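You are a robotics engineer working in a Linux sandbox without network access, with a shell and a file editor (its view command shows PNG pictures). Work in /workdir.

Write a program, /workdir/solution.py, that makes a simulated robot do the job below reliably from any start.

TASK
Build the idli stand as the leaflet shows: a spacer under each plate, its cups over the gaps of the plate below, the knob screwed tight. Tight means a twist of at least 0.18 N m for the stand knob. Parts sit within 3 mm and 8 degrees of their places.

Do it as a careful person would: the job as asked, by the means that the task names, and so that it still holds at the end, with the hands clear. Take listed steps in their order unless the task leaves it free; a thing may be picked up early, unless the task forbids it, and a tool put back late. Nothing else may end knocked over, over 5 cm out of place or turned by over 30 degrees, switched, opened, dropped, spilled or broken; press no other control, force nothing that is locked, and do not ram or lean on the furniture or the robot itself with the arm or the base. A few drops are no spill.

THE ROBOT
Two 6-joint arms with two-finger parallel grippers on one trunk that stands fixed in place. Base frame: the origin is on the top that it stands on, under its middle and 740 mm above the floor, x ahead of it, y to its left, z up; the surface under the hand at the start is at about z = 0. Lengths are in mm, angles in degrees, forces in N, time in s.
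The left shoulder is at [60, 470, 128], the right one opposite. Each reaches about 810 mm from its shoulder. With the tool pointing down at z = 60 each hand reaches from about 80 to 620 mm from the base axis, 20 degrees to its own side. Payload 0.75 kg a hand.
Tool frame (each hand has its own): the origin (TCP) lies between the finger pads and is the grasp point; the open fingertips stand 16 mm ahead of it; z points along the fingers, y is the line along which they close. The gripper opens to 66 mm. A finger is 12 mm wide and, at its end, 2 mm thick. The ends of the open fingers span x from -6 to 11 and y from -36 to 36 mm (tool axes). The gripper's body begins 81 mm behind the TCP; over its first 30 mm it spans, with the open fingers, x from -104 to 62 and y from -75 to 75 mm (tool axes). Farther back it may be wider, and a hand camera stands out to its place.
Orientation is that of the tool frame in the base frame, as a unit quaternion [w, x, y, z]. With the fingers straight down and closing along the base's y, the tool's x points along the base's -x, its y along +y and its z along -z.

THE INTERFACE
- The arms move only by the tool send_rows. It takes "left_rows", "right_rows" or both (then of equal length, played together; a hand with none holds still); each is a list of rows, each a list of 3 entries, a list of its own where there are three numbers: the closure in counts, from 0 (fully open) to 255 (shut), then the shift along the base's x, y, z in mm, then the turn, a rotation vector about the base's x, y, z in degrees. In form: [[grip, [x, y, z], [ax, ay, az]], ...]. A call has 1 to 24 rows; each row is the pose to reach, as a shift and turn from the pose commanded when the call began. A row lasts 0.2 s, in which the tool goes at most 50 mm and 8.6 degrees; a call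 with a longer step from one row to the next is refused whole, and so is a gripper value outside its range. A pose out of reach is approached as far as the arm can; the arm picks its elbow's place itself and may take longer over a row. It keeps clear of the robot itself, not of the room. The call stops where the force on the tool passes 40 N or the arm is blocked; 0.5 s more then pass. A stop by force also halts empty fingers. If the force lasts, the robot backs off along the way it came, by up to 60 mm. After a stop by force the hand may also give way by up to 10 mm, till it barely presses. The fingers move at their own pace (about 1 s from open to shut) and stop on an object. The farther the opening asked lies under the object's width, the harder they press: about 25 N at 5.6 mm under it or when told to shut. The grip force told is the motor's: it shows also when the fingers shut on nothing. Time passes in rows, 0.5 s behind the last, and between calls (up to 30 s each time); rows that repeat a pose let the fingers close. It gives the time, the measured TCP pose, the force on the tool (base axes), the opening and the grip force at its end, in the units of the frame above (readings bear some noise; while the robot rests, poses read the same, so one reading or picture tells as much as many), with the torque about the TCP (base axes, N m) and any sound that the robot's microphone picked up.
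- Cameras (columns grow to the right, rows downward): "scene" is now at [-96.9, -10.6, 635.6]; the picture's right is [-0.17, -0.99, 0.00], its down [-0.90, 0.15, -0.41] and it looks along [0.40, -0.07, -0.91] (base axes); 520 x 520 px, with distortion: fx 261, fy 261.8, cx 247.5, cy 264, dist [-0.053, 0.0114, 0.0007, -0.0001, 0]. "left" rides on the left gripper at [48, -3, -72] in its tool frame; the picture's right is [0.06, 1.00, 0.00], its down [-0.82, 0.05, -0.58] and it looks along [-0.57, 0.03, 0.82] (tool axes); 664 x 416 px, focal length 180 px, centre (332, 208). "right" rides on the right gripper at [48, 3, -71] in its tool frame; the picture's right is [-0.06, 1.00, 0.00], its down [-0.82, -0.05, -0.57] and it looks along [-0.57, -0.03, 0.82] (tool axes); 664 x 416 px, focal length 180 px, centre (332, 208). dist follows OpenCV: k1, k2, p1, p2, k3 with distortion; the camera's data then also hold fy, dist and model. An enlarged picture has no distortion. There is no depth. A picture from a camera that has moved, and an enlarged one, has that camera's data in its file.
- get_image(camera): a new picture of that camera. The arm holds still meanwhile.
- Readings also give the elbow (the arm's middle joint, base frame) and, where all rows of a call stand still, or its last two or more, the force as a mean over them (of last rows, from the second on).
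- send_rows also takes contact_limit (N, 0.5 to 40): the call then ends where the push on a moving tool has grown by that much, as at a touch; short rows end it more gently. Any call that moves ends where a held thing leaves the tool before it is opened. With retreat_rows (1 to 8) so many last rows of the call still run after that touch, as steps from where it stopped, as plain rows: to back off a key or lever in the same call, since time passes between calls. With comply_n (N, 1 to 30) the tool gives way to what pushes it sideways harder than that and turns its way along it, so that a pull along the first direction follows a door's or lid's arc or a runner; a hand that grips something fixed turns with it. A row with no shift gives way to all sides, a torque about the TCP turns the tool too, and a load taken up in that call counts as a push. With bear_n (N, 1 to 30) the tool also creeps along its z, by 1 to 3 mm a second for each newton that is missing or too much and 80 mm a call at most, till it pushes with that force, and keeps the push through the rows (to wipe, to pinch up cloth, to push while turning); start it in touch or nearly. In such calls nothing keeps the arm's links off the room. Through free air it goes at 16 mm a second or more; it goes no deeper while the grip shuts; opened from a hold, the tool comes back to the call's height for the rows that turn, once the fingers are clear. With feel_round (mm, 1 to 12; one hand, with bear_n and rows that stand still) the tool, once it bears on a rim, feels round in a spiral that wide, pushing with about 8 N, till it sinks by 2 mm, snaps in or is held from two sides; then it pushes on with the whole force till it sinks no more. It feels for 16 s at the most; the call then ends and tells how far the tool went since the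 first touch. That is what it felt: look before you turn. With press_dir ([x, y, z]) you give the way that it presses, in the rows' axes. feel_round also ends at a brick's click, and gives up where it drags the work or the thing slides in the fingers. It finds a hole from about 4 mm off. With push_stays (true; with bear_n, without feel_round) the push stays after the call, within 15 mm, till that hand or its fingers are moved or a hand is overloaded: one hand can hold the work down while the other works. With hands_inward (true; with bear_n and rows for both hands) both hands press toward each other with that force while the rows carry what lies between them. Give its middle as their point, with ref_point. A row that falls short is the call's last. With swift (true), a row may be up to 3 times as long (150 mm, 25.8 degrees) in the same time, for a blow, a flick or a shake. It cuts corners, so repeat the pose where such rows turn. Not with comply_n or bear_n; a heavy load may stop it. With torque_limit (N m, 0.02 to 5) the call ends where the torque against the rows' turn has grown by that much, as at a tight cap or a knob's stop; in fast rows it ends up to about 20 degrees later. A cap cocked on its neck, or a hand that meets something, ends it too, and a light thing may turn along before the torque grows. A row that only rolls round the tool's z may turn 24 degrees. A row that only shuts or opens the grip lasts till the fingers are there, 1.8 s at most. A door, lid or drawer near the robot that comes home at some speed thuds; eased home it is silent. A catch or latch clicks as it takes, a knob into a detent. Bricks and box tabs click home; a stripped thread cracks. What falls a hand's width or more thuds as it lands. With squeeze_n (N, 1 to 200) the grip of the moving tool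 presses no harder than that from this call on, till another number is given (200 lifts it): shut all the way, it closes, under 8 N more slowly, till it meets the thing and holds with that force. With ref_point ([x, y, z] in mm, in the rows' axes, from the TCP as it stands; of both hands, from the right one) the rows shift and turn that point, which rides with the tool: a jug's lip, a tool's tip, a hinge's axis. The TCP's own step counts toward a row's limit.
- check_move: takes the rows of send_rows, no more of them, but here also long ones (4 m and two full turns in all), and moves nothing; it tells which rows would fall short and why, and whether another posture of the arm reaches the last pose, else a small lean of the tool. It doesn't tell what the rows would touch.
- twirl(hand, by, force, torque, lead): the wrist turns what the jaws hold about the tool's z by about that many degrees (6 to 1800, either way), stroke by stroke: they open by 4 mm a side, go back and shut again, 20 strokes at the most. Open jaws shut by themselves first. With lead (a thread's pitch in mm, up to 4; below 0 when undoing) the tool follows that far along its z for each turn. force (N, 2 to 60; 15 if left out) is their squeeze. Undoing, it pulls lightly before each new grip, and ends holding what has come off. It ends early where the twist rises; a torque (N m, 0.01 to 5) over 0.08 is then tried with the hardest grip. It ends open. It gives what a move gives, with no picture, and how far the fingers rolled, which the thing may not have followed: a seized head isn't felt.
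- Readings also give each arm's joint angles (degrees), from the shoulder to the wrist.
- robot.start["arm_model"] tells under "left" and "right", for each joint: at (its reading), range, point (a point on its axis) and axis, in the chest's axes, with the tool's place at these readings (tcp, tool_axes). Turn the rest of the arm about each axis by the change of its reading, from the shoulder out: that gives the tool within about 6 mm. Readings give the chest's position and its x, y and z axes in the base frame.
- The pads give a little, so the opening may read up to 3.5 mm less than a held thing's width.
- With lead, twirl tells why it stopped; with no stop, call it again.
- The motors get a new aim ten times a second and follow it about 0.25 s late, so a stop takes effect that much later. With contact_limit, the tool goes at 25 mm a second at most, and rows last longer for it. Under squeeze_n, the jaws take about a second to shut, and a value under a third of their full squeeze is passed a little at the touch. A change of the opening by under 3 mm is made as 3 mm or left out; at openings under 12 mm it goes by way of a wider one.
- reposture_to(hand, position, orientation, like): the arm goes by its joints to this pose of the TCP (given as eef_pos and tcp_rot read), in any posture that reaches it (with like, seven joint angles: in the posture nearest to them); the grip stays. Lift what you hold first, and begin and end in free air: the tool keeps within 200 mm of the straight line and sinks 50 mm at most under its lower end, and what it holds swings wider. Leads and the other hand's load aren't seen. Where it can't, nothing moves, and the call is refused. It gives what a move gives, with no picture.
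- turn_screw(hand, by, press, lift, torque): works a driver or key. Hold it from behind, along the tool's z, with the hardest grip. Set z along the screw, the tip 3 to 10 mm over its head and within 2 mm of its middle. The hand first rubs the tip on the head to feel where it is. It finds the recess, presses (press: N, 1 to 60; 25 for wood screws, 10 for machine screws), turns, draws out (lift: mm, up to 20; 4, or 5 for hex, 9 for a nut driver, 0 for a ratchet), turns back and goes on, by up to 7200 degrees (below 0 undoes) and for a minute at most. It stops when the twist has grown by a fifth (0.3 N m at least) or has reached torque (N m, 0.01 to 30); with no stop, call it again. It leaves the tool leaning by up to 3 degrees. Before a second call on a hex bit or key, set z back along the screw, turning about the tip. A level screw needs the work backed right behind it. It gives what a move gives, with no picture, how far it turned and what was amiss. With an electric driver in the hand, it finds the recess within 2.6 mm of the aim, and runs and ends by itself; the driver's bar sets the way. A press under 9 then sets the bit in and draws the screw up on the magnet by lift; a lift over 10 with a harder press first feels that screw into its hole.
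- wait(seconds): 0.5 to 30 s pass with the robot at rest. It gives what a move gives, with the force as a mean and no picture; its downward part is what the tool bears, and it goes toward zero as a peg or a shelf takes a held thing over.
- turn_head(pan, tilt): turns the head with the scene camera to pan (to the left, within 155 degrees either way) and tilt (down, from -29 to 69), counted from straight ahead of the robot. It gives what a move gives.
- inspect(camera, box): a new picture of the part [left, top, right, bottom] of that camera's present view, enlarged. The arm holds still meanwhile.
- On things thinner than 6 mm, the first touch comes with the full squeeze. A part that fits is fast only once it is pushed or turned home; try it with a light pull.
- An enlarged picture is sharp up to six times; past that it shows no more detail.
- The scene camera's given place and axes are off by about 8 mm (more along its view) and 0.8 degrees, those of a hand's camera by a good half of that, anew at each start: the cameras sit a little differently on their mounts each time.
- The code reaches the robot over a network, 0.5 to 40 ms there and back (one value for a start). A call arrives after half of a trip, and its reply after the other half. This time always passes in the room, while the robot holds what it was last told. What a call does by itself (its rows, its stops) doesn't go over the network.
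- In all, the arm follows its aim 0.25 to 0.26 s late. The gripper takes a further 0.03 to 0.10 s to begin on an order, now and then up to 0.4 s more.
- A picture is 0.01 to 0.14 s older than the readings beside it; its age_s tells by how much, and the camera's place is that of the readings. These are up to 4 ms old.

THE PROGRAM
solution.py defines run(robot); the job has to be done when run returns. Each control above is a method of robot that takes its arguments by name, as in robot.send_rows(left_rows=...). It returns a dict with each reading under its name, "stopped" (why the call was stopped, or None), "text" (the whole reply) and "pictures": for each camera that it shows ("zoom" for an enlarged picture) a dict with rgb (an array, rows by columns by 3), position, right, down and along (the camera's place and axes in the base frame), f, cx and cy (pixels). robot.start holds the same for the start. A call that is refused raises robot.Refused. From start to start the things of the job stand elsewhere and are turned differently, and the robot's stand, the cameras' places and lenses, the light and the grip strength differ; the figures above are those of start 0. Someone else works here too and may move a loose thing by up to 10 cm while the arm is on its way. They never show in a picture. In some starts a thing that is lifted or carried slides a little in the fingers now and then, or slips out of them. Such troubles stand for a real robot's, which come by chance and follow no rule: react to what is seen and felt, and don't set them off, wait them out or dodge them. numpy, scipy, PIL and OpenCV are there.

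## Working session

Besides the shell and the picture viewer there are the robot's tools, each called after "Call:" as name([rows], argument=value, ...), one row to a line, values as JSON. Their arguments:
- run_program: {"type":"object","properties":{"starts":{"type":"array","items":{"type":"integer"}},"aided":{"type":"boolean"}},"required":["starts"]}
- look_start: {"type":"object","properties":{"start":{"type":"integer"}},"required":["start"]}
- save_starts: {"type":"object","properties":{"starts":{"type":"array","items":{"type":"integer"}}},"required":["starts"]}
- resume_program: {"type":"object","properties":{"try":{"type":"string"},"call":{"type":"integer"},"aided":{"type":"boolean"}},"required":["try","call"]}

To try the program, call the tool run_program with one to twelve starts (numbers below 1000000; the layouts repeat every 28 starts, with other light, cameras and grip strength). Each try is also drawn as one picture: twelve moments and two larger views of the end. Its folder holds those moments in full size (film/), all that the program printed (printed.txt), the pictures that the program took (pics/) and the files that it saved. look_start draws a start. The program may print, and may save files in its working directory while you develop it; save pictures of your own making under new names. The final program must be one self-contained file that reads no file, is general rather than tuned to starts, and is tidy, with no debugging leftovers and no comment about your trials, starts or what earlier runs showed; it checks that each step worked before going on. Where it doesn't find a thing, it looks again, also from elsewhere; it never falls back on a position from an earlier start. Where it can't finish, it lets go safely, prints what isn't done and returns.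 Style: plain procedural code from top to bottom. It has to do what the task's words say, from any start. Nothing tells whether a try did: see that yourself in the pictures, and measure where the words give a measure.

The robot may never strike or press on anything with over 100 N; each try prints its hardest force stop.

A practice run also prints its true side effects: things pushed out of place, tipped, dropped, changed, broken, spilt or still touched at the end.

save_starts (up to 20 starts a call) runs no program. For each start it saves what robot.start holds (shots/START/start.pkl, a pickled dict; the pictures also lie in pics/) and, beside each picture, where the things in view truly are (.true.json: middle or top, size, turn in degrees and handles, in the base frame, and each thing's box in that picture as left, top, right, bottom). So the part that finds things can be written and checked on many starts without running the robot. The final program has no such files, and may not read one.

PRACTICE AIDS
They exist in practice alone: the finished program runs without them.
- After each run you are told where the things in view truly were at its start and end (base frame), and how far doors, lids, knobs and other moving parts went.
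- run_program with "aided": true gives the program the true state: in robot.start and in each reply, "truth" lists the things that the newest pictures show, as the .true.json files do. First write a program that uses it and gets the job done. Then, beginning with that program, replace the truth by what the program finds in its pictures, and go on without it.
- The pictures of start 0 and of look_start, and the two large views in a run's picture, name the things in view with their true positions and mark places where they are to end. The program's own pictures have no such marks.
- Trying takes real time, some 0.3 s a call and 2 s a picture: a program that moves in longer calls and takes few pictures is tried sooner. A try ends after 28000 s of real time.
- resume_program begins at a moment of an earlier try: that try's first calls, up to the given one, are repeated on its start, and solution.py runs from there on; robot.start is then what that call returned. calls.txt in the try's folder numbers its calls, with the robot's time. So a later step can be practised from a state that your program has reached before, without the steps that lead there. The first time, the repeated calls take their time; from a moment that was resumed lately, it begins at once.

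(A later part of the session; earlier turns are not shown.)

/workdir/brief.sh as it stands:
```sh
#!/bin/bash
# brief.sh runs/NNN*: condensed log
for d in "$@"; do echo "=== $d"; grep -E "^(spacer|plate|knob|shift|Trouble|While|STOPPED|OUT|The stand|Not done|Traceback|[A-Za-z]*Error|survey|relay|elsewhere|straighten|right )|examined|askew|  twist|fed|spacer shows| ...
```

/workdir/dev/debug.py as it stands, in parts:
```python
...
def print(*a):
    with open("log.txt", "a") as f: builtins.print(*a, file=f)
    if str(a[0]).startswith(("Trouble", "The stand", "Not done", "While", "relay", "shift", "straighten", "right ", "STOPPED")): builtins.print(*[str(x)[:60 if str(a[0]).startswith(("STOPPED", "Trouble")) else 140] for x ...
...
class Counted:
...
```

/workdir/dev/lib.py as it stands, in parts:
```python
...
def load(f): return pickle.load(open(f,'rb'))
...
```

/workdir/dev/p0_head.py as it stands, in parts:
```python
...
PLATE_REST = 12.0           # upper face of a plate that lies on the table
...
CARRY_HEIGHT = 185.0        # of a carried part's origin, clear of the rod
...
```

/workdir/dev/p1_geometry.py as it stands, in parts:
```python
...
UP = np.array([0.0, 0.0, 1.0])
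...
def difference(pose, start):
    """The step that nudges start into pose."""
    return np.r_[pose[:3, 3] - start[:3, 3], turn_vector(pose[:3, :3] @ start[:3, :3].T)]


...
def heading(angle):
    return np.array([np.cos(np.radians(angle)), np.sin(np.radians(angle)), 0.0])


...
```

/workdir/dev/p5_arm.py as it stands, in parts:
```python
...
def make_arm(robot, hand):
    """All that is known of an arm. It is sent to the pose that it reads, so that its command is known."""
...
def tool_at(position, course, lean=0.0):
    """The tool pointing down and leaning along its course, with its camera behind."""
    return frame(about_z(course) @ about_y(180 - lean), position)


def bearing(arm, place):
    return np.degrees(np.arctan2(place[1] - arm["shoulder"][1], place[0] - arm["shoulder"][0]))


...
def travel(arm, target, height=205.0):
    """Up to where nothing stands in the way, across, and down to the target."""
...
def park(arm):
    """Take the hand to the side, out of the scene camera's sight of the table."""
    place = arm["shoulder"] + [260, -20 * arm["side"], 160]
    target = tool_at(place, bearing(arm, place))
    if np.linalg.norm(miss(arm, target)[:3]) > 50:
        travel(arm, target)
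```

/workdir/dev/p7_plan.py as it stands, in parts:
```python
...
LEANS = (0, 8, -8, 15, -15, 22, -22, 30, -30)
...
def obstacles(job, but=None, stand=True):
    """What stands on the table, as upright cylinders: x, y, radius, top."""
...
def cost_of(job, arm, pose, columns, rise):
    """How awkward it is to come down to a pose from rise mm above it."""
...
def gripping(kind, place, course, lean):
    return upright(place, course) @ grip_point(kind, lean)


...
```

```bash
cd /workdir; cat dev/p5_arm.py dev/p7_plan.py
```

```text
# ---------------------------------------------------------------- the arms

UPPER_ARM, FOREARM, HAND = 305.9, 300.0, 200.0
WAIST_LIMIT = 75.0          # toward the robot's middle
FRICTION = np.array([0.28, 0.62, 0.48, 0.13, 0.12, 0.3])    # how far each joint trails its command
SLACK = np.array([0.09, 0.12, 0.1, 0.1, 0.05, 0.3])        # errors not worth setting a joint going for
STIFFNESS = 3500.0          # of shoulder and elbow, N mm for each degree
OPEN, SHUT = 0, 255


def forward(arm, joints):
    """The tool's pose at these angles of waist, shoulder, elbow, forearm, wrist and hand."""
    upper = about_z(joints[0]) @ about_y(joints[1])
    lower = upper @ about_y(joints[2])
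    tool = lower @ about_z(joints[3]) @ about_y(joints[4]) @ about_z(joints[5])
    return frame(tool, arm["shoulder"] + UPPER_ARM * upper[:, 2] + FOREARM * lower[:, 2] + HAND * tool[:, 2])


def backward(arm, pose):
    """The joint angles that give a pose; out of reach, the arm is stretched toward it."""
    wrist = pose[:3, 3] - HAND * pose[:3, 2] - arm["shoulder"]
    bend = np.arccos(np.clip((wrist @ wrist - UPPER_ARM ** 2 - FOREARM ** 2) / (2 * UPPER_ARM * FOREARM), -1, 1))
    waist, shoulder, elbow = np.degrees([
        np.arctan2(wrist[1], wrist[0]),
        np.arctan2(np.hypot(*wrist[:2]), wrist[2])
        - np.arctan2(FOREARM * np.sin(bend), UPPER_ARM + FOREARM * np.cos(bend)), bend])
    rest = (about_z(waist) @ about_y(shoulder + elbow)).T @ pose[:3, :3]
    return np.r_[waist, shoulder, elbow, np.degrees([
        np.arctan2(rest[1, 2], rest[0, 2]), np.arccos(np.clip(rest[2, 2], -1, 1)),
        np.arctan2(rest[2, 1], -rest[2, 0])])]


def pose_at(arm, joints):
    """Where the tool truly is when the joints read so."""
    return shifted(forward(arm, joints + arm["offsets"]), arm["shift"])


def joints_for(arm, pose):
    return backward(arm, shifted(pose, -arm["shift"])) - arm["offsets"]


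def tool_pose(arm):
    return pose_at(arm, arm["joints"])


def read_pose(reply, hand):
    w, x, y, z = reply[hand + "_tcp_rot"]
    return frame(Rotation.from_quat([x, y, z, w]).as_matrix(), reply[hand + "_eef_pos"])


def take_readings(arm, reply):
    arm["joints"] = backward(arm, read_pose(reply, arm["hand"]))
    arm["time"] = reply["time"]  #dbg
    arm["width"] = reply[arm["hand"] + "_gripper_width"]
    arm["push"], arm["twist"] = reply[arm["hand"] + "_force"][2], reply[arm["hand"] + "_moment"][2]
    if reply["stopped"]:
        arm["command"] = read_pose(reply, arm["hand"])


def make_arm(robot, hand):
    """All that is known of an arm. It is sent to the pose that it reads, so that its command is known."""
    start = robot.start
    shoulder = np.add(start["arm_model"][hand]["point"][1], start["chest position"])
    pose = read_pose(start, hand)
    arm = {"robot": robot, "hand": hand, "side": np.sign(shoulder[1]), "shoulder": shoulder,
           "command": pose, "grip": OPEN, "load": None, "sag": np.zeros(6), "offsets": np.zeros(6),
           "shift": np.zeros(3), "sightings": [], "lens": start["pictures"][hand],
           "mount": inverse(pose) @ make_view(start["pictures"][hand])["told"]}
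    try:
        reply = robot.reposture_to(hand=hand, position=start[hand + "_eef_pos"],
                                   orientation=start[hand + "_tcp_rot"], like=start[hand + "_joint angles"])
    except robot.Refused:
        reply = start
    take_readings(arm, reply)
    return arm


def send(arm, commands, **options):
    """Play a list of commanded poses; gives why the robot stopped, or None."""
    for first in range(0, len(commands), 24):
        steps = [difference(pose, arm["command"]) for pose in commands[first:first + 24]]
        rows = [[arm["grip"], step[:3].tolist(), step[3:].tolist()] for step in steps]
        reply = arm["robot"].send_rows(**{arm["hand"] + "_rows": rows}, **options)
        arm["command"] = nudged(arm["command"], steps[-1])
        take_readings(arm, reply)
        if "ound" in reply["text"]: print("SOUND", [l for l in reply["text"].split("\n") if "ound" in l])  #dbg
        if "out of reach" in reply["text"]: print("OUT OF REACH", reply["text"][:300])  #dbg
        if reply["stopped"]:
            print("STOPPED", reply["stopped"][:70], tool_pose(arm)[:3, 3].round(), arm["load"] and arm["load"]["kind"])  #dbg
            return reply["stopped"]
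    return None


def way(arm, start, end, shares):
    """Poses between two, with the wrist swinging round the shoulder."""
    places, rotations = [], []
    for pose in (start, end):
        x, y, z = pose[:3, 3] - HAND * pose[:3, 2] - arm["shoulder"]
        places.append(np.array([np.degrees(np.arctan2(y, x)), np.hypot(x, y), z]))
        rotations.append(about_z(-places[-1][0]) @ pose[:3, :3])
    swing = turn_vector(rotations[1] @ rotations[0].T)
    poses = []
    for share in shares:
        angle, radius, height = places[0] + share * (places[1] - places[0])
        rotation = about_z(angle) @ turn(share * swing) @ rotations[0]
        wrist = arm["shoulder"] + radius * heading(angle) + height * UP
        poses.append(frame(rotation, wrist + HAND * rotation[:, 2]))
    return poses


def move(arm, *targets, speed=170.0, touching=False):
    """Take the tool through the targets, each joint commanded ahead by what its friction takes.

    A move through free air also learns how far the joints sag; one that is touching doesn't.
    """
    path = []
    start = tool_pose(arm)
    for target in targets:
        marks = way(arm, start, target, np.linspace(0, 1, 5))
        steps = np.array([difference(b, a) for a, b in zip(marks, marks[1:])])
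        seconds = 4 * max(np.linalg.norm(steps[:, :3], axis=1).max() / speed,
                          np.linalg.norm(steps[:, 3:], axis=1).max() / 32)
        count = int(np.ceil(seconds / 0.2))
        paces = np.r_[0.5, np.ones(count - 1), 0.5] if count > 2 else np.ones(max(count, 1))
        path += way(arm, start, target, np.cumsum(paces) / paces.sum())
        start = target
    before = arm["joints"]
    aim, sense, commands = before.copy(), np.zeros(6), [arm["command"]]
    for pose in path:
        joints = joints_for(arm, pose)
        moves = abs(joints - aim) > SLACK
        sense[moves] = np.sign(joints - aim)[moves]
        aim = np.where(moves | (sense * (joints - aim) > 0), joints, aim)
        command = forward(arm, aim + arm["sag"] + sense * FRICTION)
        step = difference(command, commands[-1])
        if np.linalg.norm(step[:3]) > 49 or np.linalg.norm(step[3:]) > 8.4:
            commands.append(nudged(commands[-1], step / 2))
        commands.append(command)
    stopped = send(arm, commands[1:] + commands[-1:])
    LOG.append(dict(hand=arm["hand"], before=before, after=arm["joints"], aim=aim, sense=sense, sag=arm["sag"], cmd=[backward(arm, c) for c in commands], touching=touching))  #dbg
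    if touching:
        return
    if stopped:
        raise Trouble(f"the {arm['hand']} arm was stopped: {stopped}")
    trust = 0.8 if abs(aim - before).max() > 15 else 0.4
    arm["sag"] = arm["sag"] + trust * (aim - arm["joints"])


def miss(arm, target):
    return difference(target, tool_pose(arm))


def settle(arm, target, across, upward):
    """Move to the target, and again while the readings show the tool beside it."""
    for _ in range(4):
        move(arm, target, speed=50)
        off = miss(arm, target)
        print("   settle", off.round(2), arm["sag"].round(2))  #dbg2
        if np.hypot(*off[:2]) < across and abs(off[2]) < upward and np.linalg.norm(off[3:]) < 0.8:
            break


def set_grip(arm, grip):
    arm["grip"] = int(grip)
    send(arm, [arm["command"]] * 2)


def press(arm, newtons):
    """Bear straight down with about this force."""
    reach = distance(tool_pose(arm)[:3, 3], arm["shoulder"])
    levers = np.array([0, reach, reach - UPPER_ARM * np.sin(np.radians(arm["joints"][1])), 0, 0, 0])
    for _ in range(2):
        command = forward(arm, arm["joints"] + arm["sag"] + newtons * levers / STIFFNESS)
        send(arm, [nudged(arm["command"], share * difference(command, arm["command"])) for share in (0.5, 1, 1)])
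        if abs(newtons - arm["push"]) < 2.5:
            break
        arm["sag"] = arm["sag"] + np.clip(newtons - arm["push"], -5, 5) * levers / STIFFNESS


def roll(arm, angle, pace, **options):
    """Turn the hand's last joint alone, by pace degrees a row; gives why the robot stopped, or None."""
    count = max(int(np.ceil(abs(angle) / pace)), 1)
    rows = [[arm["grip"], [0, 0, 0], (arm["command"][:3, 2] * angle * min(row / count, 1)).tolist()]
            for row in range(1, count + 2)]
    reply = arm["robot"].send_rows(**{arm["hand"] + "_rows": rows}, **options)
    if "ound" in reply["text"]: print("SOUND", [l for l in reply["text"].split("\n") if "ound" in l])  #dbg
    arm["command"] = arm["command"] @ frame(about_z(angle))
    take_readings(arm, reply)
    return reply["stopped"]


def grip_for(width):
    return np.clip(SHUT * (1 - width / 66), OPEN, SHUT)


def tool_at(position, course, lean=0.0):
    """The tool pointing down and leaning along its course, with its camera behind."""
    return frame(about_z(course) @ about_y(180 - lean), position)


def bearing(arm, place):
    return np.degrees(np.arctan2(place[1] - arm["shoulder"][1], place[0] - arm["shoulder"][0]))


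def at_height(pose, height):
    return shifted(pose, (height - pose[2, 3]) * UP)


def travel(arm, target, height=205.0):
    """Up to where nothing stands in the way, across, and down to the target."""
    start = tool_pose(arm)
    if distance(start[:3, 3], target[:3, 3]) < 12 and np.linalg.norm(miss(arm, target)[3:]) < 8:
        return move(arm, target)
    stops = [at_height(pose, height) for pose in (start, target) if pose[2, 3] < height - 8]
    move(arm, *stops, target)


def park(arm):
    """Take the hand to the side, out of the scene camera's sight of the table."""
    place = arm["shoulder"] + [260, -20 * arm["side"], 160]
    target = tool_at(place, bearing(arm, place))
    if np.linalg.norm(miss(arm, target)[:3]) > 50:
        travel(arm, target)


# ---------------------------------------------------------------- choosing how to reach

def both_sides(points):
    return np.array([[x, side * y, z] for x, y, z in points for side in (-1, 1)], float)


FINGER_POINTS = both_sides([(-5, 37, 16), (11, 37, 16), (-12, 48, -25), (20, 48, -25)])
BODY_POINTS = both_sides([(-18, 58, -55), (25, 58, -55), (66, 22, -58), (-104, 30, -81), (-70, 30, -81),
                          (62, 35, -81), (-35, 75, -81), (35, 75, -81), (0, 75, -81), (-104, 30, -135),
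                          (75, 35, -135), (-35, 75, -115), (35, 75, -115), (-50, 40, -200), (50, 40, -200)])
HAND_POINTS = np.vstack([FINGER_POINTS, BODY_POINTS])
SIZES = {"plate": (PLATE_RADIUS, PLATE_REST + HUB_TOP), "spacer": (SPACER_RADIUS, SPACER_HEIGHT),
         "knob": (KNOB_RADIUS, KNOB_HEIGHT)}
LEANS = (0, 8, -8, 15, -15, 22, -22, 30, -30)
FULL_LEAN = 37              # with more, the gripper's body comes too near the table
PINCH = frame(position=[-(TIP_NEAR + TIP_FAR) / 2, 0, 4.5 - TIP_AHEAD])     # the tool about a point that it pinches
MIDDLE = (330, 0)           # of the table's part that both hands reach


def obstacles(job, but=None, stand=True):
    """What stands on the table, as upright cylinders: x, y, radius, top."""
    columns = [(0, 0, 58, 60), (-15, 0, 50, 700)] + [(*arm["shoulder"][:2], 125, 90) for arm in job["arms"]]
    columns += [(*thing["pose"][:2, 3], *SIZES[thing["kind"]]) for thing in job["things"] if thing is not but]
    if stand:
        x, y, top = top_plate(job)[:3, 3]
        columns += [(x, y, PLATE_RADIUS, top + 3), (x, y, HUB_RADIUS, rod_tip(job)[2])]
    return np.array(columns, float)


def clearance(job, points, columns):
    """The least gap between the points and the columns or the leaflet."""
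    beside = np.linalg.norm(points[:, None, :2] - columns[:, :2], axis=2) - columns[:, 2]
    gap = np.maximum(beside, points[:, 2:] - columns[:, 3]).min()
    if "leaflet" in job:
        left, right = job["leaflet"]
        along = unit(left - right)
        behind = (points - right) @ np.cross(along, UP)
        aside = abs((points - (left + right) / 2) @ along) - distance(left, right) / 2
        slope = np.radians(LEAFLET_LEAN)
        before = points[:, 2] * np.sin(slope) - behind * np.cos(slope)
        gap = min(gap, np.maximum.reduce([before, aside, points[:, 2] - LEAFLET_HEIGHT]).min())
    return gap


def strain(arm, pose, leeway=0.0):
    """How awkward a pose is for the arm; infinite where it can't be reached."""
    waist, shoulder, elbow, _, wrist, _ = joints_for(arm, pose)
    inward = -arm["side"] * waist
    swivel = abs(wrap(yaw_of(pose @ frame(about_y(180))) - waist))
    beyond = max(inward - WAIST_LIMIT, -60 - inward, shoulder - 79, elbow - 160, (14 - elbow) / 8,
                 15 - wrist, (wrist - 123) / 2, (swivel - 86) / 20)
    if beyond > leeway:
        return np.inf
    return np.sum(np.maximum([(inward - 71) / 4, (40 - elbow) / 20, (wrist - 116) / 7, swivel / 80], 0) ** 2)


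def cost_of(job, arm, pose, columns, rise):
    """How awkward it is to come down to a pose from rise mm above it."""
    cost = max(strain(arm, pose), strain(arm, shifted(pose, rise * UP)))
    if np.isfinite(cost):
        gap = min(clearance(job, apply(pose, HAND_POINTS), columns), apply(pose, BODY_POINTS)[:, 2].min())
        cost += (max(30 - gap, 0) / 10) ** 2 if gap > 5 else np.inf
    return cost


def grip_point(kind, lean):
    """The tool's pose in the frame of an upright part that it grips with this lean."""
    pose = tool_at([0, 0, 0], 0, lean)
    between = np.array([0 if kind == "knob" else (TIP_NEAR + TIP_FAR) / 2, 0, TIP_AHEAD - 6])
    tips = apply(pose, np.array([[TIP_NEAR, 0, TIP_AHEAD], [TIP_FAR, 0, TIP_AHEAD]]) - between)
    lowest = {"plate": 2.0, "spacer": 3.0, "knob": KNOB_NECK - 1, "base": ROD_TOP - 22}[kind]
    return shifted(pose, (lowest - tips[:, 2].min()) * UP - pose[:3, :3] @ between)


def gripping(kind, place, course, lean):
    return upright(place, course) @ grip_point(kind, lean)


def courses(arm, place):
    """The ways in which the hand may face at a place."""
    return bearing(arm, place) + np.arange(-90, 91, 10)


def easiest_grip(job, thing, columns, stops):
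    """The easiest grip on a thing that is to pass these stops (place, turn), or None."""
    plans = [{"arm": arm, "lean": lean, "course": course, "thing": thing}
             for arm in job["arms"] for lean in LEANS for course in courses(arm, stops[0][0])]
    for plan in plans:
        poses = [gripping(thing["kind"], place, plan["course"] + angle, plan["lean"]) for place, angle in stops]
        costs = [cost_of(job, plan["arm"], pose, columns, 60) for pose in poses]
        plan["cost"] = (plan["lean"] / 18) ** 2 + sum(costs)
    best = min(plans, key=lambda plan: plan["cost"])
    return best if np.isfinite(best["cost"]) else None


def plan_transfer(job, thing, goal, goal_yaw=None, onto_rod=True):
    """The easiest way to take a thing to goal: its cost, arm, lean and both courses."""
    kind, place = thing["kind"], thing["pose"][:3, 3]
    at_pick, at_goal = obstacles(job, thing), obstacles(job, thing, stand=not onto_rod)
    best = {"cost": np.inf}
    for arm in job["arms"]:
        for lean in LEANS:
            def cost(where, course, columns):
                pose = gripping(kind, where, course, lean)
                return cost_of(job, arm, pose, columns, max(CARRY_HEIGHT - where[2], 0))

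            ends = [(cost(goal, course, at_goal), course) for course in courses(arm, goal)]
            if min(ends)[0] + (lean / 18) ** 2 >= best["cost"]:
                continue
            for course in courses(arm, place):
                pick = cost(place, course, at_pick) + (lean / 18) ** 2
                if pick >= best["cost"]:
                    continue
                if goal_yaw is not None:
                    turned = wrap(course + goal_yaw - yaw_of(thing["pose"]) - bearing(arm, goal), 90)
                    ends = [(cost(goal, end, at_goal), end) for end in bearing(arm, goal) + turned + [-90, 0, 90]]
                if pick + min(ends)[0] < best["cost"]:
                    best = {"cost": pick + min(ends)[0], "arm": arm, "lean": lean, "course": course,
                            "end course": min(ends)[1], "thing": thing, "goal": goal}
    return best if np.isfinite(best["cost"]) else None


def plan_feed(job, thing):
    """The easiest way to take a thing to the rod; a plate's cups are to come over the gaps below."""
    yaw = yaw_of(top_plate(job)) + 45 if thing["kind"] == "plate" else None
    return plan_transfer(job, thing, rod_tip(job), yaw)


def room_at(job, place, radius, columns):
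    """The gap round a thing of this radius that is put on the table at place."""
    return clearance(job, np.array([[place[0], place[1], 0.0]]), columns) - radius


def free_spots(job, thing):
    """Places on the table with room for a thing."""
    kind, columns = thing["kind"], obstacles(job, thing)
    height, margin, near, wide, step = (PLATE_REST, 12, 130, 390, 30) if kind == "plate" else (0, 50, 190, 320, 40)
    spots = [np.array([x, y, height], float) for x in range(near, 521, step) for y in range(-wide, wide + 1, step)]
    return [spot for spot in spots if room_at(job, spot, SIZES[kind][0], columns) > margin]


def plan_relay(job, thing):
    """A way to take a thing to a free spot from which it can be taken to the rod, or None."""
    kind = thing["kind"]

    def awkward(spot):
        return sum(min(9, *(strain(arm, gripping(kind, spot, bearing(arm, spot), lean)) + lean / 30
                            for lean in (0, 15, 30))) for arm in job["arms"])

    for spot in sorted(free_spots(job, thing), key=awkward)[:25]:
        plan = plan_transfer(job, thing, spot, onto_rod=False)
        if plan:
            yaw = yaw_of(thing["pose"]) + plan["end course"] - plan["course"]
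            others = [other for other in job["things"] if other is not thing]
            if plan_feed(dict(job, things=others), {"kind": kind, "pose": upright(spot, yaw)}):
                return plan
    return None


def pinching(kind, place, course, lean, tilt, along):
    """The tool's pose that grips a tilted spacer or knob so far along its axis."""
    point = apply(upright(place, course) @ resting(kind, tilt), along * UP)
    return tool_at(point, course, lean) @ PINCH


def plan_righting(job, thing):
    """A way to stand a fallen part up: gripped with a lean to one side, put down with a lean to the other.

    Where the hand can't lean so far, the part is first laid as it is where the hand can.
    """
    kind, place, columns = thing["kind"], thing["pose"][:3, 3], obstacles(job, thing)
    headlong = thing["tilt"] == 180
    along = SPACER_HEIGHT / 2 if kind == "spacer" else KNOB_NECK / 2 if headlong else (KNOB_NECK + KNOB_RIM) / 2

    def cost(arm, where, course, lean, tilt):
        return cost_of(job, arm, pinching(kind, where, course, lean, tilt, along), columns, CARRY_HEIGHT)

    picks = []
    for arm in job["arms"]:
        for course in yaw_of(thing["pose"]) + np.arange(0, 360, 10 if headlong else 180):
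            ahead = 1 if abs(wrap(course - yaw_of(thing["pose"]))) < 90 else -1
            for side in (1, -1) if headlong or kind == "spacer" else (ahead,):
                for lean in (*LEANS, -side * FULL_LEAN):
                    spare = FULL_LEAN + side * lean
                    price = cost(arm, place, course, lean, side * thing["tilt"])
                    price += spare / 7 if spare < 8 else 30 + (lean / 18) ** 2
                    picks.append((price, arm, course, lean, side, spare < 8))
    for price, arm, course, lean, side, rights in sorted(picks, key=lambda pick: pick[0])[:6]:
        tilt = side * thing["tilt"]
        end_lean = side * FULL_LEAN if rights else lean
        stances = [(end_lean, tilt + lean - end_lean)] + ([] if rights else [(-side * FULL_LEAN, tilt)])
        ends = [(sum(cost(arm, spot, end, *stance) for stance in stances) + distance(spot, place) / 200, spot, end)
                for spot in free_spots(job, thing) for end in courses(arm, spot)[::2]]
        end_price, spot, end = min(ends, key=lambda end: end[0], default=(np.inf, None, None))
        if np.isfinite(price + end_price):
            return {"cost": price + end_price, "arm": arm, "thing": thing, "course": course, "lean": lean,
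                    "tilt": tilt, "along": along, "spot": upright(spot, end), "end tilt": stances[0][1]}
    return None


def screwing_pose(arm, stand, course=None):
    """The tool upright over the stand's rod, with the knob's head between the fingers."""
    place = stand + (KNOB_SEAT + KNOB_NECK + 1 + TIP_AHEAD) * UP
    return tool_at(place, bearing(arm, place) if course is None else course)


def screwing_strain(arm, stand):
    return strain(arm, screwing_pose(arm, stand))


def plan_shift(job, blocked=(), lengths=(10, 20, 30, 45, 60, 80, 100, 130, 160)):
    """A short way to bring the base where a hand can turn the knob and can fetch one of the blocked things."""
    rod = {"kind": "base", "pose": shifted(job["stand"], (10 if job["plates"] == 3 else 0) * UP)}
    place, columns = job["stand"][:3, 3], obstacles(job, stand=False)
    for length in lengths:
        options = []
        for shift in (length * heading(angle) for angle in range(0, 360, 20)):
            gap = room_at(job, place + shift, PLATE_RADIUS, columns)
            awkward = min(screwing_strain(arm, place + shift) for arm in job["arms"])
            apart = max((distance(place + shift, thing["pose"][:3, 3]) for thing in blocked), default=0)
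            if gap > 6 and awkward < 0.6:
                options.append((awkward + 5 / gap - apart / 30, shift))
        for _, shift in sorted(options, key=lambda option: option[0])[:3]:
            after = dict(job, stand=shifted(job["stand"], shift))
            feeds = [plan_feed(after, thing) for thing in blocked]
            if not blocked or any(feed and feed["cost"] < 8 for feed in feeds):
                plan = easiest_grip(job, rod, columns, [(rod["pose"][:3, 3] + step, 0) for step in (0, shift)])
                if plan:
                    return dict(plan, shift=shift)
    return None
```

```bash
cd /workdir; ./brief.sh runs/035_start256 | grep -v "fed\|spacer shows" | sed -n 1,20p | cut -c1-210; python3 - <<'E'
import pickle,glob
s=pickle.load(open(glob.glob('shots/*/start.pkl')[0],'rb'))
print(s['arm_model']['left']['range'], s['arm_model']['right']['range'])
E
grep -n "survey" runs/034_start256/log.txt | head -5 | cut -c1-200; grep -n "survey" runs/032_start256/log.txt | head -5 | cut -c1-200
```

```text
=== runs/035_start256
survey [('p', [89.0, 260.0]), ('p', [46.0, -275.0]), ('p', [434.0, -326.0]), ('s', [356.0, -48.0]), ('s', [254.0, 306.0]), ('s', [329.0, 106.0]), ('k', [286.0, 46.0])] [[
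shift right -15 36 [ 28. -10.   0.] 1.2
STOPPED stopped in row 5 (right hand): the held thing left the tool; the comma [196. -73. 175.] base
Trouble the right arm was stopped: stopped in row 5 (right hand): the held thing left the tool; the commanded pose is now the measured one
survey [('p', [46.0, -275.0]), ('p', [89.0, 260.0]), ('p', [434.0, -326.0]), ('s', [356.0, -48.0]), ('s', [254.0, 306.0]), ('s', [329.0, 106.0]), ('k', [286.0, 46.0])] [[
survey [('p', [89.0, 260.0]), ('p', [46.0, -275.0]), ('p', [434.0, -326.0]), ('s', [356.0, -48.0]), ('s', [254.0, 306.0]), ('s', [329.0, 106.0]), ('k', [286.0, 46.0])] [[
  examined spacer 0 [ 0.   0.5 -0. ] 0
spacer right 8 55 81 0.4 t 129.1 call 112
plate right -30 24 -22 4.5 t 156.5 call 134
  askew -0.3
  examined spacer 0 [ 1.  0. -0.] 0
spacer left 15 -84 -96 1.3 t 193.5 call 159
STOPPED stopped in row 5 (left hand): the held thing left the tool; the comman [326. 107. 170.] spacer
Trouble the left arm was stopped: stopped in row 5 (left hand): the held thing left the tool; the commanded pose is now the measured one
survey [('p', [89.0, 260.0]), ('p', [434.0, -326.0]), ('s', [236.0, 188.0]), ('s', [254.0, 306.0]), ('k', [286.0, 46.0])] [[426.0, 363.0], [418.0, -59.0]]
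  askew 0.0
survey [('p', [89.0, 260.0]), ('p', [434.0, -326.0]), ('s', [236.0, 188.0]), ('s', [254.0, 306.0]), ('k', [286.0, 46.0])] [[426.0, 363.0], [418.0, -59.0]]
  examined spacer 90 [ 2.2  1.6 -0. ] -66
right spacer left 0 -66 90 90 [230. 200.] -28 31.8
[[-175.0, 175.0], [-104.0, 70.0], [0.0, 0.0], [2.0, 178.0], [-175.0, 175.0], [-105.0, 126.0], [-175.0, 175.0]] [[-175.0, 175.0], [-104.0, 70.0], [0.0, 0.0], [2.0, 178.0], [-175.0, 175.0], [-105.0, 126.0], [-175.0, 175.0]]
9:survey [('p', [46.0, -275.0]), ('p', [89.0, 260.0]), ('p', [434.0, -326.0]), ('s', [356.0, -48.0]), ('s', [254.0, 306.0]), ('s', [329.0, 106.0]), ('k', [286.0, 46.0])] [[426.0, 363.0], [418.0, -59.0
52:survey [('p', [46.0, -275.0]), ('p', [89.0, 260.0]), ('p', [434.0, -326.0]), ('s', [254.0, 306.0]), ('s', [329.0, 106.0]), ('s', [339.0, 30.0]), ('k', [286.0, 46.0])] [[426.0, 363.0], [418.0, -59.0
89:survey [('p', [46.0, -275.0]), ('p', [89.0, 260.0]), ('p', [434.0, -326.0]), ('s', [254.0, 306.0]), ('s', [329.0, 106.0]), ('s', [339.0, 30.0]), ('k', [286.0, 46.0])] [[426.0, 363.0], [418.0, -59.0
203:survey [('p', [89.0, 260.0]), ('k', [286.0, 46.0])] [[426.0, 363.0], [418.0, -59.0]]
237:survey [('p', [89.0, 260.0]), ('k', [286.0, 46.0])] [[426.0, 363.0], [418.0, -59.0]]
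9:survey [('p', [89.0, 260.0]), ('p', [46.0, -275.0]), ('p', [434.0, -326.0]), ('s', [356.0, -48.0]), ('s', [254.0, 306.0]), ('s', [329.0, 106.0]), ('k', [286.0, 46.0])] [[426.0, 363.0], [418.0, -59.0
```

View /workdir/runs/035_start256/film.png

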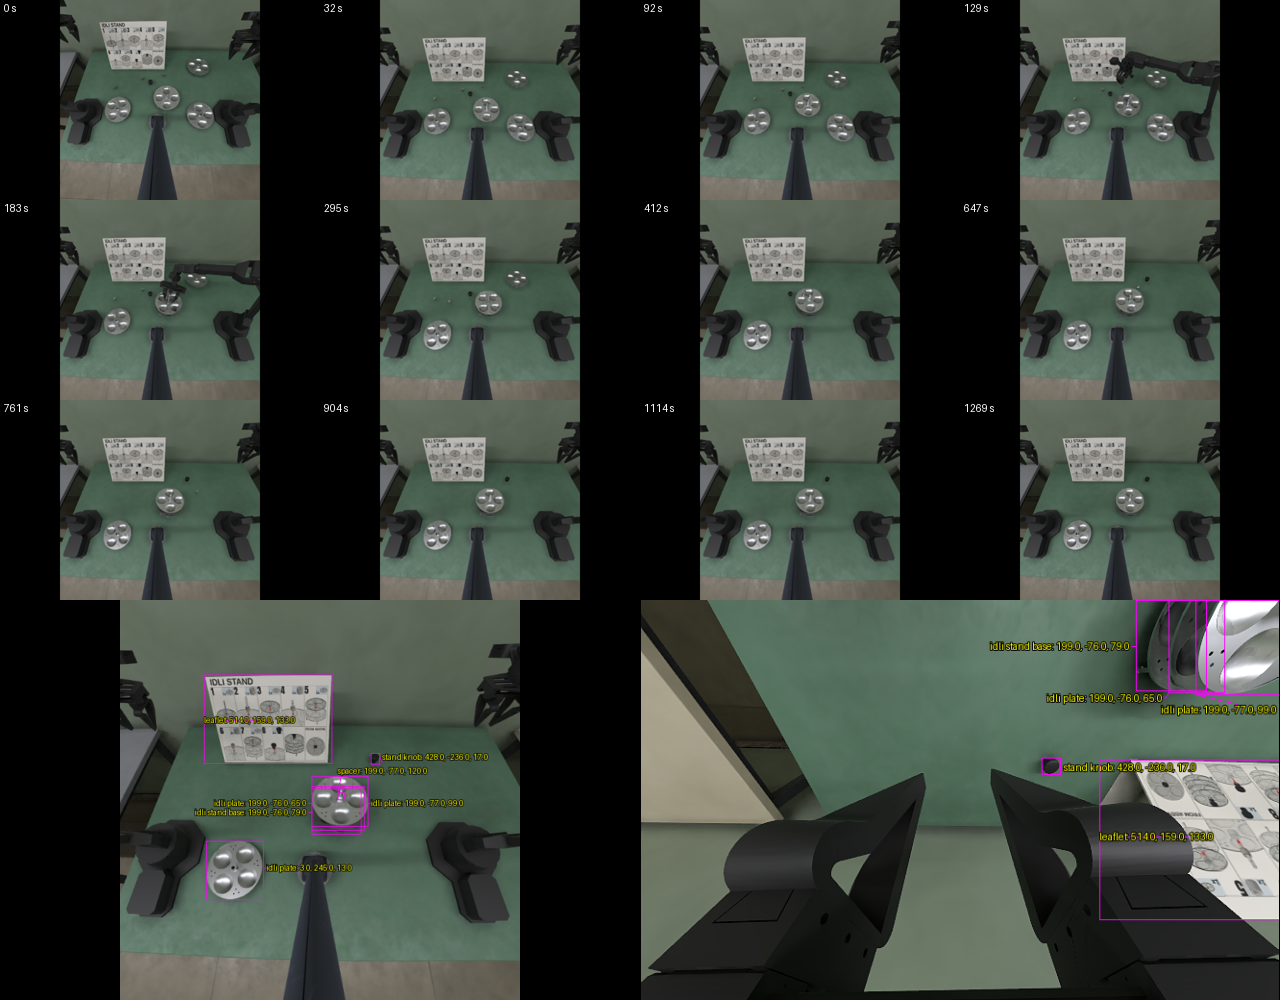

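```bash
cd /workdir; grep -l check_move dev/*.py; cat dev/x4.py | head -40; grep -rh "OUT OF REACH" runs/*/log.txt 2>/dev/null | cut -c1-300 | sort | uniq -c | sort -rn | head -5; cat dev/debug.py; cat build.py
```

```text
def roll(arm, angle, pace=22, **options):
    count = int(np.ceil(abs(angle) / pace))
    start = arm["command"]
    rows = [[arm["grip"], [0, 0, 0], (start[:3, 2] * angle * min(k, count) / count).tolist()] for k in range(1, count + 3)]
    reply = arm["robot"].send_rows(**{arm["hand"] + "_rows": rows}, **options)
    arm["command"] = start @ frame(about_z(angle))
    take_readings(arm, reply)
    return reply

def raw(arm, dz):
    reply = arm["robot"].send_rows(**{arm["hand"] + "_rows": [[arm["grip"], [0, 0, dz], [0, 0, 0]]] * 2})
    arm["command"] = shifted(arm["command"], dz * UP)
    take_readings(arm, reply)
    return reply

def report(job, arm, r, tag):
    h = arm["hand"]
    fit = plate_from_hand(arm, top_plate(job), spread=10, yaw_spread=44, depth=0.03)
    print(tag, "roll", arm["joints"][5].round(1), "lead", (backward(arm, arm["command"]) - arm["joints"]).round(2), r[h + "_moment"], r[h + "_force"], r["stopped"], r["time"], [l for l in r["text"].split("\n") if "sound" in l or "hear" in l],
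          "\n      ", fit and difference(fit["place"], top_plate(job)).round(1), job["robot"].truth)
    return fit

def run(robot):
    robot = Counted(robot)
    job = restore(robot, "/workdir/runs/016_start12/touch.job")
    arm = job["arms"][0]; h = "left"
    job["stand"] = nudged(job["stand"], np.array([-4.6, 13.6, 0, 0, 0, -3]))
    r = raw(arm, -20)
    for k in range(11):
        r = roll(arm, 6)
        report(job, arm, r, "step")
        print(r["text"][:120].replace("\n", " | "))
import pickle, time
np.set_printoptions(suppress=True, linewidth=170)
KEPT = [0]
import builtins
def print(*a):
    with open("log.txt", "a") as f: builtins.print(*a, file=f)
    if str(a[0]).startswith(("Trouble", "The stand", "Not done", "While", "relay", "shift", "straighten", "right ", "STOPPED")): builtins.print(*[str(x)[:60 if str(a[0]).startswith(("STOPPED", "Trouble")) else 140] for x in a])
def keep(finder, view, guess, search, fit):
    KEPT[0] += 1
    name = f"k{KEPT[0]:03d}_{finder.__name__[5:]}"
    pickle.dump(dict(view={k: (v.astype(np.uint8) if k == "rgb" else v) for k, v in view.items() if isinstance(k, str)}, guess=guess, search=search, fit=fit), open(name + ".pkl", "wb"))
    print("    ", name, fit and (round(fit["score"], 2), fit.get("holes")))
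LOG = []
def checkpoint(job, name):
    strip = lambda d: {k: v for k, v in d.items() if k != "robot"}
    pickle.dump(dict(strip(job), arms=[strip(a) for a in job["arms"]]), open(name + ".job", "wb"))
    print("CHECKPOINT", name, "call", job["robot"].count)
def restore(robot, path):
    job = pickle.load(open(path, "rb")); job["robot"] = robot
    for a in job["arms"]: a["robot"] = robot
    return job
class Counted:
    def __init__(self, robot): self.robot = robot; self.count = 0; self.truth = None
    def __getattr__(self, name):
        thing = getattr(self.robot, name)
        if name in ("start", "Refused"): return thing
        def call(**k):
            self.count += 1
            reply = thing(**k)
            if reply.get("truth"): self.truth = [(t["name"][-5:], t["centre"] if "plate" not in t["name"] else t["centre"][2], t["yaw"], t["tilt"]) for t in reply["truth"] if "leaf" not in t["name"] and "spacer" not in t["name"]]
            return reply
        return call
def HOOK(job): return job
import sys,glob,re
# usage: build.py final | build.py [-v] main.py
args=sys.argv[1:]; final='final' in args; verbose='-v' in args
files=sorted(glob.glob('/workdir/dev/p[0-9]*_*.py'))
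extra=[a for a in args if a.endswith('.py')]
out=[]
for f in files+([] if final else ['/workdir/dev/debug.py'])+extra:
    for l in open(f).read().strip('\n').split('\n'):
        if l.endswith('#dbg2') and not verbose: continue
        if final and re.search(r'#dbg2?$',l): continue
        out.append(l)
    out+=['','']
open('/workdir/solution.py','w').write('\n'.join(out).rstrip('\n')+'\n')
compile(open('/workdir/solution.py').read(),'solution.py','exec')
print(len(out),'lines')
```

```bash
cd /workdir; cat > dev/x14.py <<'E'
def run(robot):
    robot = Counted(robot)
    for hand in ("left", "right"):
        arm = make_arm(robot, hand)
        s = arm["side"]
        for radius in (230, 300):
            for z in (230, 120):
                place = arm["shoulder"] * [1, 1, 0] + radius * heading(-s * 40) + z * UP
                travel(arm, tool_at(place, -s * 40), 230)
                for waist in (70, 76, 80, 85, 90, 100, 110, 120):
                    poses = [tool_at(arm["shoulder"] * [1, 1, 0] + radius * heading(-s * w) + z * UP, -s * w) for w in np.linspace(40, waist, 12)[1:]]
                    steps = [difference(p, arm["command"]) for p in poses]
                    rows = [[0, st[:3].tolist(), st[3:].tolist()] for st in steps]
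                    r = robot.check_move(**{hand + "_rows": rows})
                    builtins.print(hand, radius, z, waist, r["text"][:260].replace("\n", " | ")) if (waist in (80, 90, 120) and hand == "left") or (waist == 100 and radius == 230) else 0
        park(arm)
E
python3 build.py dev/x14.py
```

```text
2172 lines
```

Call:
run_program(starts=[256], aided=true)

```text
start 256: the program ran to its end; ended at 27 s after 76 calls; force stops 0; side effects: none; picture: runs/036_start256/film.png
truly, at the start (base frame, mm): idli stand base middle [166.0, -59.0, 79.0], turned -90.0 degrees; spacer middle [252.0, 312.0, 8.0], turned -165.0 degrees; idli plate middle [88.0, 263.0, 13.0], turned -30.0 degrees; spacer middle [330.0, 113.0, 8.0], turned -6.0 degrees; idli plate middle [54.0, -272.0, 13.0], turned -176.0 degrees; spacer middle [360.0, -40.0, 8.0], turned -121.0 degrees; idli plate middle [442.0, -317.0, 13.0], turned 170.0 degrees; stand knob middle [288.0, 53.0, 17.0], turned -167.0 degrees; leaflet middle [514.0, 159.0, 133.0], turned -90.0 degrees
truly, at the end (base frame, mm): idli stand base middle [166.0, -59.0, 79.0], turned -90.0 degrees; spacer middle [252.0, 312.0, 8.0], turned -165.0 degrees; idli plate middle [88.0, 263.0, 13.0], turned -30.0 degrees; spacer middle [330.0, 113.0, 8.0], turned -6.0 degrees; idli plate middle [54.0, -272.0, 13.0], turned -176.0 degrees; spacer middle [360.0, -40.0, 8.0], turned -121.0 degrees; idli plate middle [442.0, -317.0, 13.0], turned 170.0 degrees; stand knob middle [288.0, 53.0, 17.0], turned -167.0 degrees; leaflet middle [514.0, 159.0, 133.0], turned -90.0 degrees
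30.0, 0.0] degrees about the base axes)
left 230 120 100 left hand would fall short: row 7, 8, 9, 10, 11 (row 7: the arm would meet the robot's body; short by 6.0 mm and 1.0 degrees; no clear posture reaches the last pose from here; it does with the tool turned by [5.0, 30.0, 0.0] degrees about the base axes)
left 230 120 120 left hand would fall short: row 6, 7, 8, 9, 10, 11 (row 6: the arm would meet the robot's body; short by 28.0 mm and 7.0 degrees; no clear posture reaches the last pose from here)
left 300 230 80 left hand would fall short: row 11 (row 11: the arm would meet the robot's body; short by 17.0 mm and 3.0 degrees; no clear posture reaches the last pose from here; it does with the tool turned by [-3.0, 15.0, 0.0] degrees about the base axes)
left 300 230 90 left hand would fall short: row 9, 10, 11 (row 9: the arm would meet the robot's body; short by 21.0 mm and 4.0 degrees; no clear posture reaches the last pose from here; it does with the tool turned by [0.0, 30.0, 0.0] degrees about the base axes)
left 300 230 120 left hand would fall short: row 6, 7, 8, 9, 10, 11 (row 6: the arm would meet the robot's body; short by 35.0 mm and 7.0 degrees; no clear posture reaches the last pose from here)
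left 300 120 80 left hand would fall short: row 11 (row 11: the arm would meet the robot's body; short by 17.0 mm and 3.0 degrees; no clear posture reaches the last pose from here; it does with the tool turned by [-3.0, 15.0, 0.0] degrees about the base axes)
left 300 120 90 left hand would fall short: row 9, 10, 11 (row 9: the arm would meet the robot's body; short by 22.0 mm and 4.0 degrees; no clear posture reaches the last pose from here; it does with the tool turned by [0.0, 30.0, 0.0] degrees about the base axes)
left 300 120 120 left hand would fall short: row 6, 7, 8, 9, 10, 11 (row 6: the arm would meet the robot's body; short by 35.0 mm and 7.0 degrees; no clear posture reaches the last pose from here)
right 230 230 100 right hand would fall short: row 7, 8, 9, 10, 11 (row 7: the arm would meet the robot's body; short by 6.0 mm and 1.0 degrees; no clear posture reaches the last pose from here; it does with the tool turned by [-5.0, 30.0, 0.0] degrees about the base axes)
right 230 120 100 right hand would fall short: row 7, 8, 9, 10, 11 (row 7: the arm would meet the robot's body; short by 6.0 mm and 1.0 degrees; no clear posture reaches the last pose from here; it does with the tool turned by [-5.0, 30.0, 0.0] degrees about the base axes)
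```

```bash
cd /workdir; cat dev/lib.py; cat dev/p0_head.py; ls runs/035_start256/*.job | tail -5; cat > /tmp/t11.py <<'E'
exec(open('/workdir/dev/lib.py').read())
import pickle,glob
job=pickle.load(open(sorted(glob.glob('/workdir/runs/035_start256/t*.job'))[-1],'rb'))
for a in job['arms']: a['offsets']*=0; a['shift']*=0
job['things']=[]
def best(place, leans):
    cols=obstacles(job)
    b=np.inf
    for arm in job['arms'][:1]:
        for lean in leans:
            for course in bearing(arm,place)+np.arange(-150,151,10):
                b=min(b,cost_of(job,arm,gripping('plate',place,course,lean),cols,CARRY_HEIGHT-place[2]))
    return b
for leans in [LEANS,(37,-37),(45,-45)]:
    print(leans)
    for x in range(90,-61,-15):
        print(x, ' '.join('%5.1f'%best(np.array([x,y,PLATE_REST]),leans) for y in range(140,321,20)))
E
python3 /tmp/t11.py
```

```text
import glob,pickle,json,time,sys,os
for _f in sorted(glob.glob('/workdir/dev/p[0-9]*_*.py')): exec(compile(open(_f).read(),_f,'exec'))
np.set_printoptions(precision=2,suppress=True,linewidth=170)
def load(f): return pickle.load(open(f,'rb'))
def getpic(f):
    if f.endswith('pkl'): return load(f)['pic']
    p=json.load(open(f[:-3]+'json')); p['rgb']=cv2.imread(f)[...,::-1].copy(); return p
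def draw(view,items,k=1):
    im=cv2.resize(view['rgb'][...,::-1].astype(np.uint8),None,fx=k,fy=k,interpolation=cv2.INTER_CUBIC)
    for pose,edges,hit in items:
        for i,u in enumerate(project(view,apply(pose,edges[:,:3]))):
            if abs(u).max()<5000: cv2.circle(im,tuple(np.round((u*k+(k-1)/2)*16).astype(int)),12,(0,0,255) if hit is None or hit[i]>.4 else (255,100,0),-1,cv2.LINE_AA,4)
    return im
def grid(ims,cols,out,scale=1):
    h=max(i.shape[0] for i in ims); w=max(i.shape[1] for i in ims); M=np.zeros(((len(ims)+cols-1)//cols*h,cols*w,3),np.uint8)
    for k,i in enumerate(ims): r,c=divmod(k,cols); M[r*h:r*h+i.shape[0],c*w:c*w+i.shape[1]]=i
    cv2.imwrite(out,cv2.resize(M,None,fx=scale,fy=scale,interpolation=cv2.INTER_AREA))
def keep(*a): pass
"""Build the idli stand: spacer and plate three times over, then the knob, screwed tight.

The parts are found by fitting their edges in the pictures. The plates, seen both by the scene
camera and by a hand's camera, tell that arm's errors. Each part is measured again before it is
gripped and while it is held, is fed onto the rod, and is then checked on the stand. After any
trouble the hands are freed and the table is surveyed anew.

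Lengths are in mm, angles in degrees, poses are 4 x 4 matrices.
"""

from functools import partial

import cv2
import numpy as np
from scipy.optimize import least_squares
from scipy.spatial import ConvexHull
from scipy.spatial.transform import Rotation


# The parts. A plate's origin is the middle of its flat upper face.
PLATE_RADIUS = 86.0
PLATE_REST = 12.0           # upper face of a plate that lies on the table
BASE_REST = 30.0            # upper face of the base's own plate
HUB_RADIUS, HUB_TOP, HUB_BOTTOM = 11.0, 14.0, -4.0
CUP_CIRCLE, CUP_RADIUS = 51.03, 29.3    # from the hub to a cup's middle, and from there to its edge
CUP_DEPTH, CUP_CURVE = 11.0, 44.5
ROD_RADIUS = 4.0
ROD_TOP = 129.0             # over the base's plate
STOREY = 34.0               # from one plate of the stand to the next
SPACER_RADIUS, SPACER_HEIGHT = 9.0, 16.0
KNOB_RADIUS, KNOB_NECK_RADIUS = 15.9, 9.9
KNOB_NECK, KNOB_RIM, KNOB_HEIGHT = 19.0, 30.2, 33.0     # where its neck, its fluted rim and its dome end
KNOB_SEAT = 3 * STOREY + HUB_TOP    # over the base's plate

LEAFLET_HEIGHT, LEAFLET_LEAN = 265.0, 24.0
CARRY_HEIGHT = 185.0        # of a carried part's origin, clear of the rod

# The corners of a fingertip in the tool frame.
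TIP_NEAR, TIP_FAR, TIP_AHEAD = 8.6, -1.7, 16.0


class Trouble(Exception):
    """A step that didn't work."""
runs/035_start256/t845.job
runs/035_start256/t882.job
runs/035_start256/t919.job
runs/035_start256/t956.job
runs/035_start256/t992.job
(0, 8, -8, 15, -15, 22, -22, 30, -30)
90   0.3   0.3   0.2   0.2   0.1   0.1   0.1   0.1   0.7   2.6
75   0.5   0.5   0.4   0.3   0.3   0.2   0.2   0.1   1.1   inf
60   0.9   0.7   0.6   0.5   0.4   0.3   0.3   0.3   3.0   inf
45   1.5   1.2   0.9   0.7   0.6   0.5   0.5   0.8   4.9   inf
30   inf   inf   1.8   1.4   1.0   0.8   1.0   2.8   inf   inf
15   inf   inf   inf   inf   inf   1.8   4.4   5.8   inf   inf
0   inf   inf   inf   inf   inf   inf   inf   inf   inf   inf
-15   inf   inf   inf   inf   inf   inf   inf   inf   inf   inf
-30   inf   inf   inf   inf   inf   inf   inf   inf   inf   inf
-45   inf   inf   inf   inf   inf   inf   inf   inf   inf   inf
-60   inf   inf   inf   inf   inf   inf   inf   inf   inf   inf
(37, -37)
90   0.3   0.2   0.2   0.1   0.1   0.1   0.1   0.1   0.0   2.5
75   0.3   0.3   0.3   0.2   0.2   0.2   0.1   0.1   0.8   inf
60   0.5   0.4   0.4   0.3   0.3   0.2   0.2   0.1   2.3   inf
45   0.7   0.6   0.5   0.5   0.4   0.3   0.3   0.2   3.8   inf
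30   1.2   1.0   0.8   0.7   0.5   0.4   0.5   0.8   4.6   inf
15   inf   1.7   1.3   1.0   0.8   0.7   1.0   1.5   inf   inf
0   inf   inf   inf   inf   1.5   1.4   2.7   4.5   inf   inf
-15   inf   inf   inf   inf   inf   inf   inf   inf   inf   inf
-30   inf   inf   inf   inf   inf   inf   inf   inf   inf   inf
-45   inf   inf   inf   inf   inf   inf   inf   inf   inf   inf
-60   inf   inf   inf   inf   inf   inf   inf   inf   inf   inf
(45, -45)
90   0.4   0.4   0.8   1.6   4.0   4.0   3.9   3.9   3.9   3.9
75   0.6   0.4   0.9   1.8   4.0   4.0   4.0   4.0   3.9   5.5
60   0.6   0.6   0.9   1.8   4.1   4.0   4.0   4.0   4.0   inf
45   0.8   0.6   0.9   1.8   4.2   4.1   4.1   4.1   4.0   inf
30   0.9   0.8   0.9   1.6   4.3   4.2   4.2   4.1   4.2   inf
15   1.3   1.1   0.9   1.3   4.4   4.3   4.3   4.2   4.4   inf
0   2.1   1.8   1.4   1.2   4.6   4.5   4.4   4.3   4.8   inf
-15   inf   inf   5.8   2.0   4.4   4.8   4.7   6.7   inf   inf
-30   inf   inf   inf   inf   inf   5.6   5.5   inf   inf   inf
-45   inf   inf   inf   inf   inf   inf   inf   inf   inf   inf
-60   inf   inf   inf   inf   inf   inf   inf   inf   inf   inf
```

```bash
cd /workdir; cat show.py | head -40; sed -n '/^def resting/,$p' dev/p3_things.py; ls runs/035_start254/k15[7-9]* runs/035_start254/k16[0-4]*; python3 show.py /tmp/s1.png 3 0.6 runs/035_start254/k159* runs/035_start254/k16[0-4]*
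```

```text
# show.py out cols scale files... : kept sightings with their fitted outline
exec(open('/workdir/dev/lib.py').read())
ims=[]
for f in sys.argv[4:]:
    d=load(f); v=d['view']; v['rgb']=v['rgb'].astype(np.float32); fit=d['fit']; items=[]
    kind=f.rsplit('_',1)[1][:-4]
    if fit:
        e={'plate':lambda p:PLATE_EDGES,'spacer':spacer_edges,'knob':knob_edges}.get(kind,lambda p:PLATE_EDGES)(fit['pose'])
        items=[(fit['pose'],e,fit['hit'] if len(fit['hit'])==len(e) else None)]
    im=draw(v,items); cv2.putText(im,os.path.basename(f)[:-4]+(' %.2f'%fit['score'] if fit else ' -'),(5,18),0,0.6,(0,255,255),2); ims.append(im)
grid(ims,int(sys.argv[2]),sys.argv[1],float(sys.argv[3]))
def resting(kind, tilt):
    """The pose of a spacer or knob that rests on the table over the origin, its top tilted toward x."""
    rotation = about_y(tilt)
    rise = max(radius * abs(rotation[2, 0]) - z * rotation[2, 2] for radius, z in RIMS[kind])
    return frame(rotation, [-rotation[0, 2] * RIMS[kind][-1][1] / 2, 0, rise])


def edge_match(view, pose, edges, shifts):
    """For each shift of the pose, how well the picture's edges and shading run along the model's lines."""
    if "field" not in view:
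        halved = cv2.resize(view["rgb"], None, fx=0.5, fy=0.5, interpolation=cv2.INTER_AREA)
        view["field"] = edge_field(halved, 1, 0.9)
    x, y = edge_normals(view, pose, edges)[1].T
    field = sample(view["field"], project(view, apply(pose, edges[:, :3]) + shifts[:, None]) / 2 - 0.25)
    return (field[..., 0] * (x * x - y * y) + field[..., 1] * 2 * x * y) @ edges[:, 6] / edges[:, 6].sum()


def shaded_spacer(pose):
    """A spacer's edges, and lines along the side that shows, as its shading runs."""
    x, y, _ = inverse(pose)[:3, 3]
    feet = [SPACER_RADIUS * heading(np.degrees(np.arctan2(y, x)) + angle) for angle in range(-50, 51, 20)]
    return np.vstack([spacer_edges(pose)] + [line(foot, foot + SPACER_HEIGHT * UP, 8, 0.5) for foot in feet])


MATCHERS = {"spacer": (shaded_spacer, edge_match, 0.4), "knob": (knob_edges, outline_contrast, 0.24)}


def find_resting(view, guess, kind, spread):
    """A spacer or knob near guess, or None: its tilt, and its place on the table, with x toward its top."""
    model, measure, least = MATCHERS[kind]

    def best_of(tilt, centre, yaws, reach, step):
        offsets = np.mgrid[-reach:reach + 0.1:step, -reach:reach + 0.1:step, 0:1].reshape(3, -1).T
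        shifts, fits = offsets @ centre[:3, :3].T, []
        for yaw in yaws if tilt % 180 else [0]:
            place = centre @ frame(about_z(yaw))
            pose = place @ resting(kind, tilt)
            scores = measure(view, pose, model(pose), shifts)
            fits.append({"score": scores.max(), "pose": shifted(place, shifts[scores.argmax()]), "tilt": tilt})
        return max(fits, key=lambda fit: fit["score"])

    rough = [best_of(tilt, guess, range(0, 360, 15), spread, 1.0) for tilt in TILTS[kind]]
    fits = [best_of(fit["tilt"], fit["pose"], range(-9, 10, 3), 1.5, 0.5) for fit in rough]
    print("  rests", kind, [round(float(f["score"]), 2) for f in fits])  #dbg
    best = max(fits, key=lambda fit: fit["score"])
    pose = best["pose"] @ resting(kind, best["tilt"])
    greys = sample(view["rgb"], project(view, apply(pose, model(pose)[:, :3]))[None])
    too_dark = kind == "spacer" and np.median(greys) < 0.5 * np.median(view["rgb"])
    return best if best["score"] > least and not too_dark else None
runs/035_start254/k157_knob.pkl
runs/035_start254/k158_resting.pkl
runs/035_start254/k159_resting.pkl
runs/035_start254/k160_resting.pkl
runs/035_start254/k161_resting.pkl
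runs/035_start254/k162_resting.pkl
runs/035_start254/k163_resting.pkl
runs/035_start254/k164_resting.pklTraceback (most recent call last):
  File "/workdir/show.py", line 9, in <module>
    items=[(fit['pose'],e,fit['hit'] if len(fit['hit'])==len(e) else None)]
                                            ~~~^^^^^^^
KeyError: 'hit'
```

View /tmp/s1.png

```text
The path /tmp/s1.png does not exist. Please provide a valid path.
```

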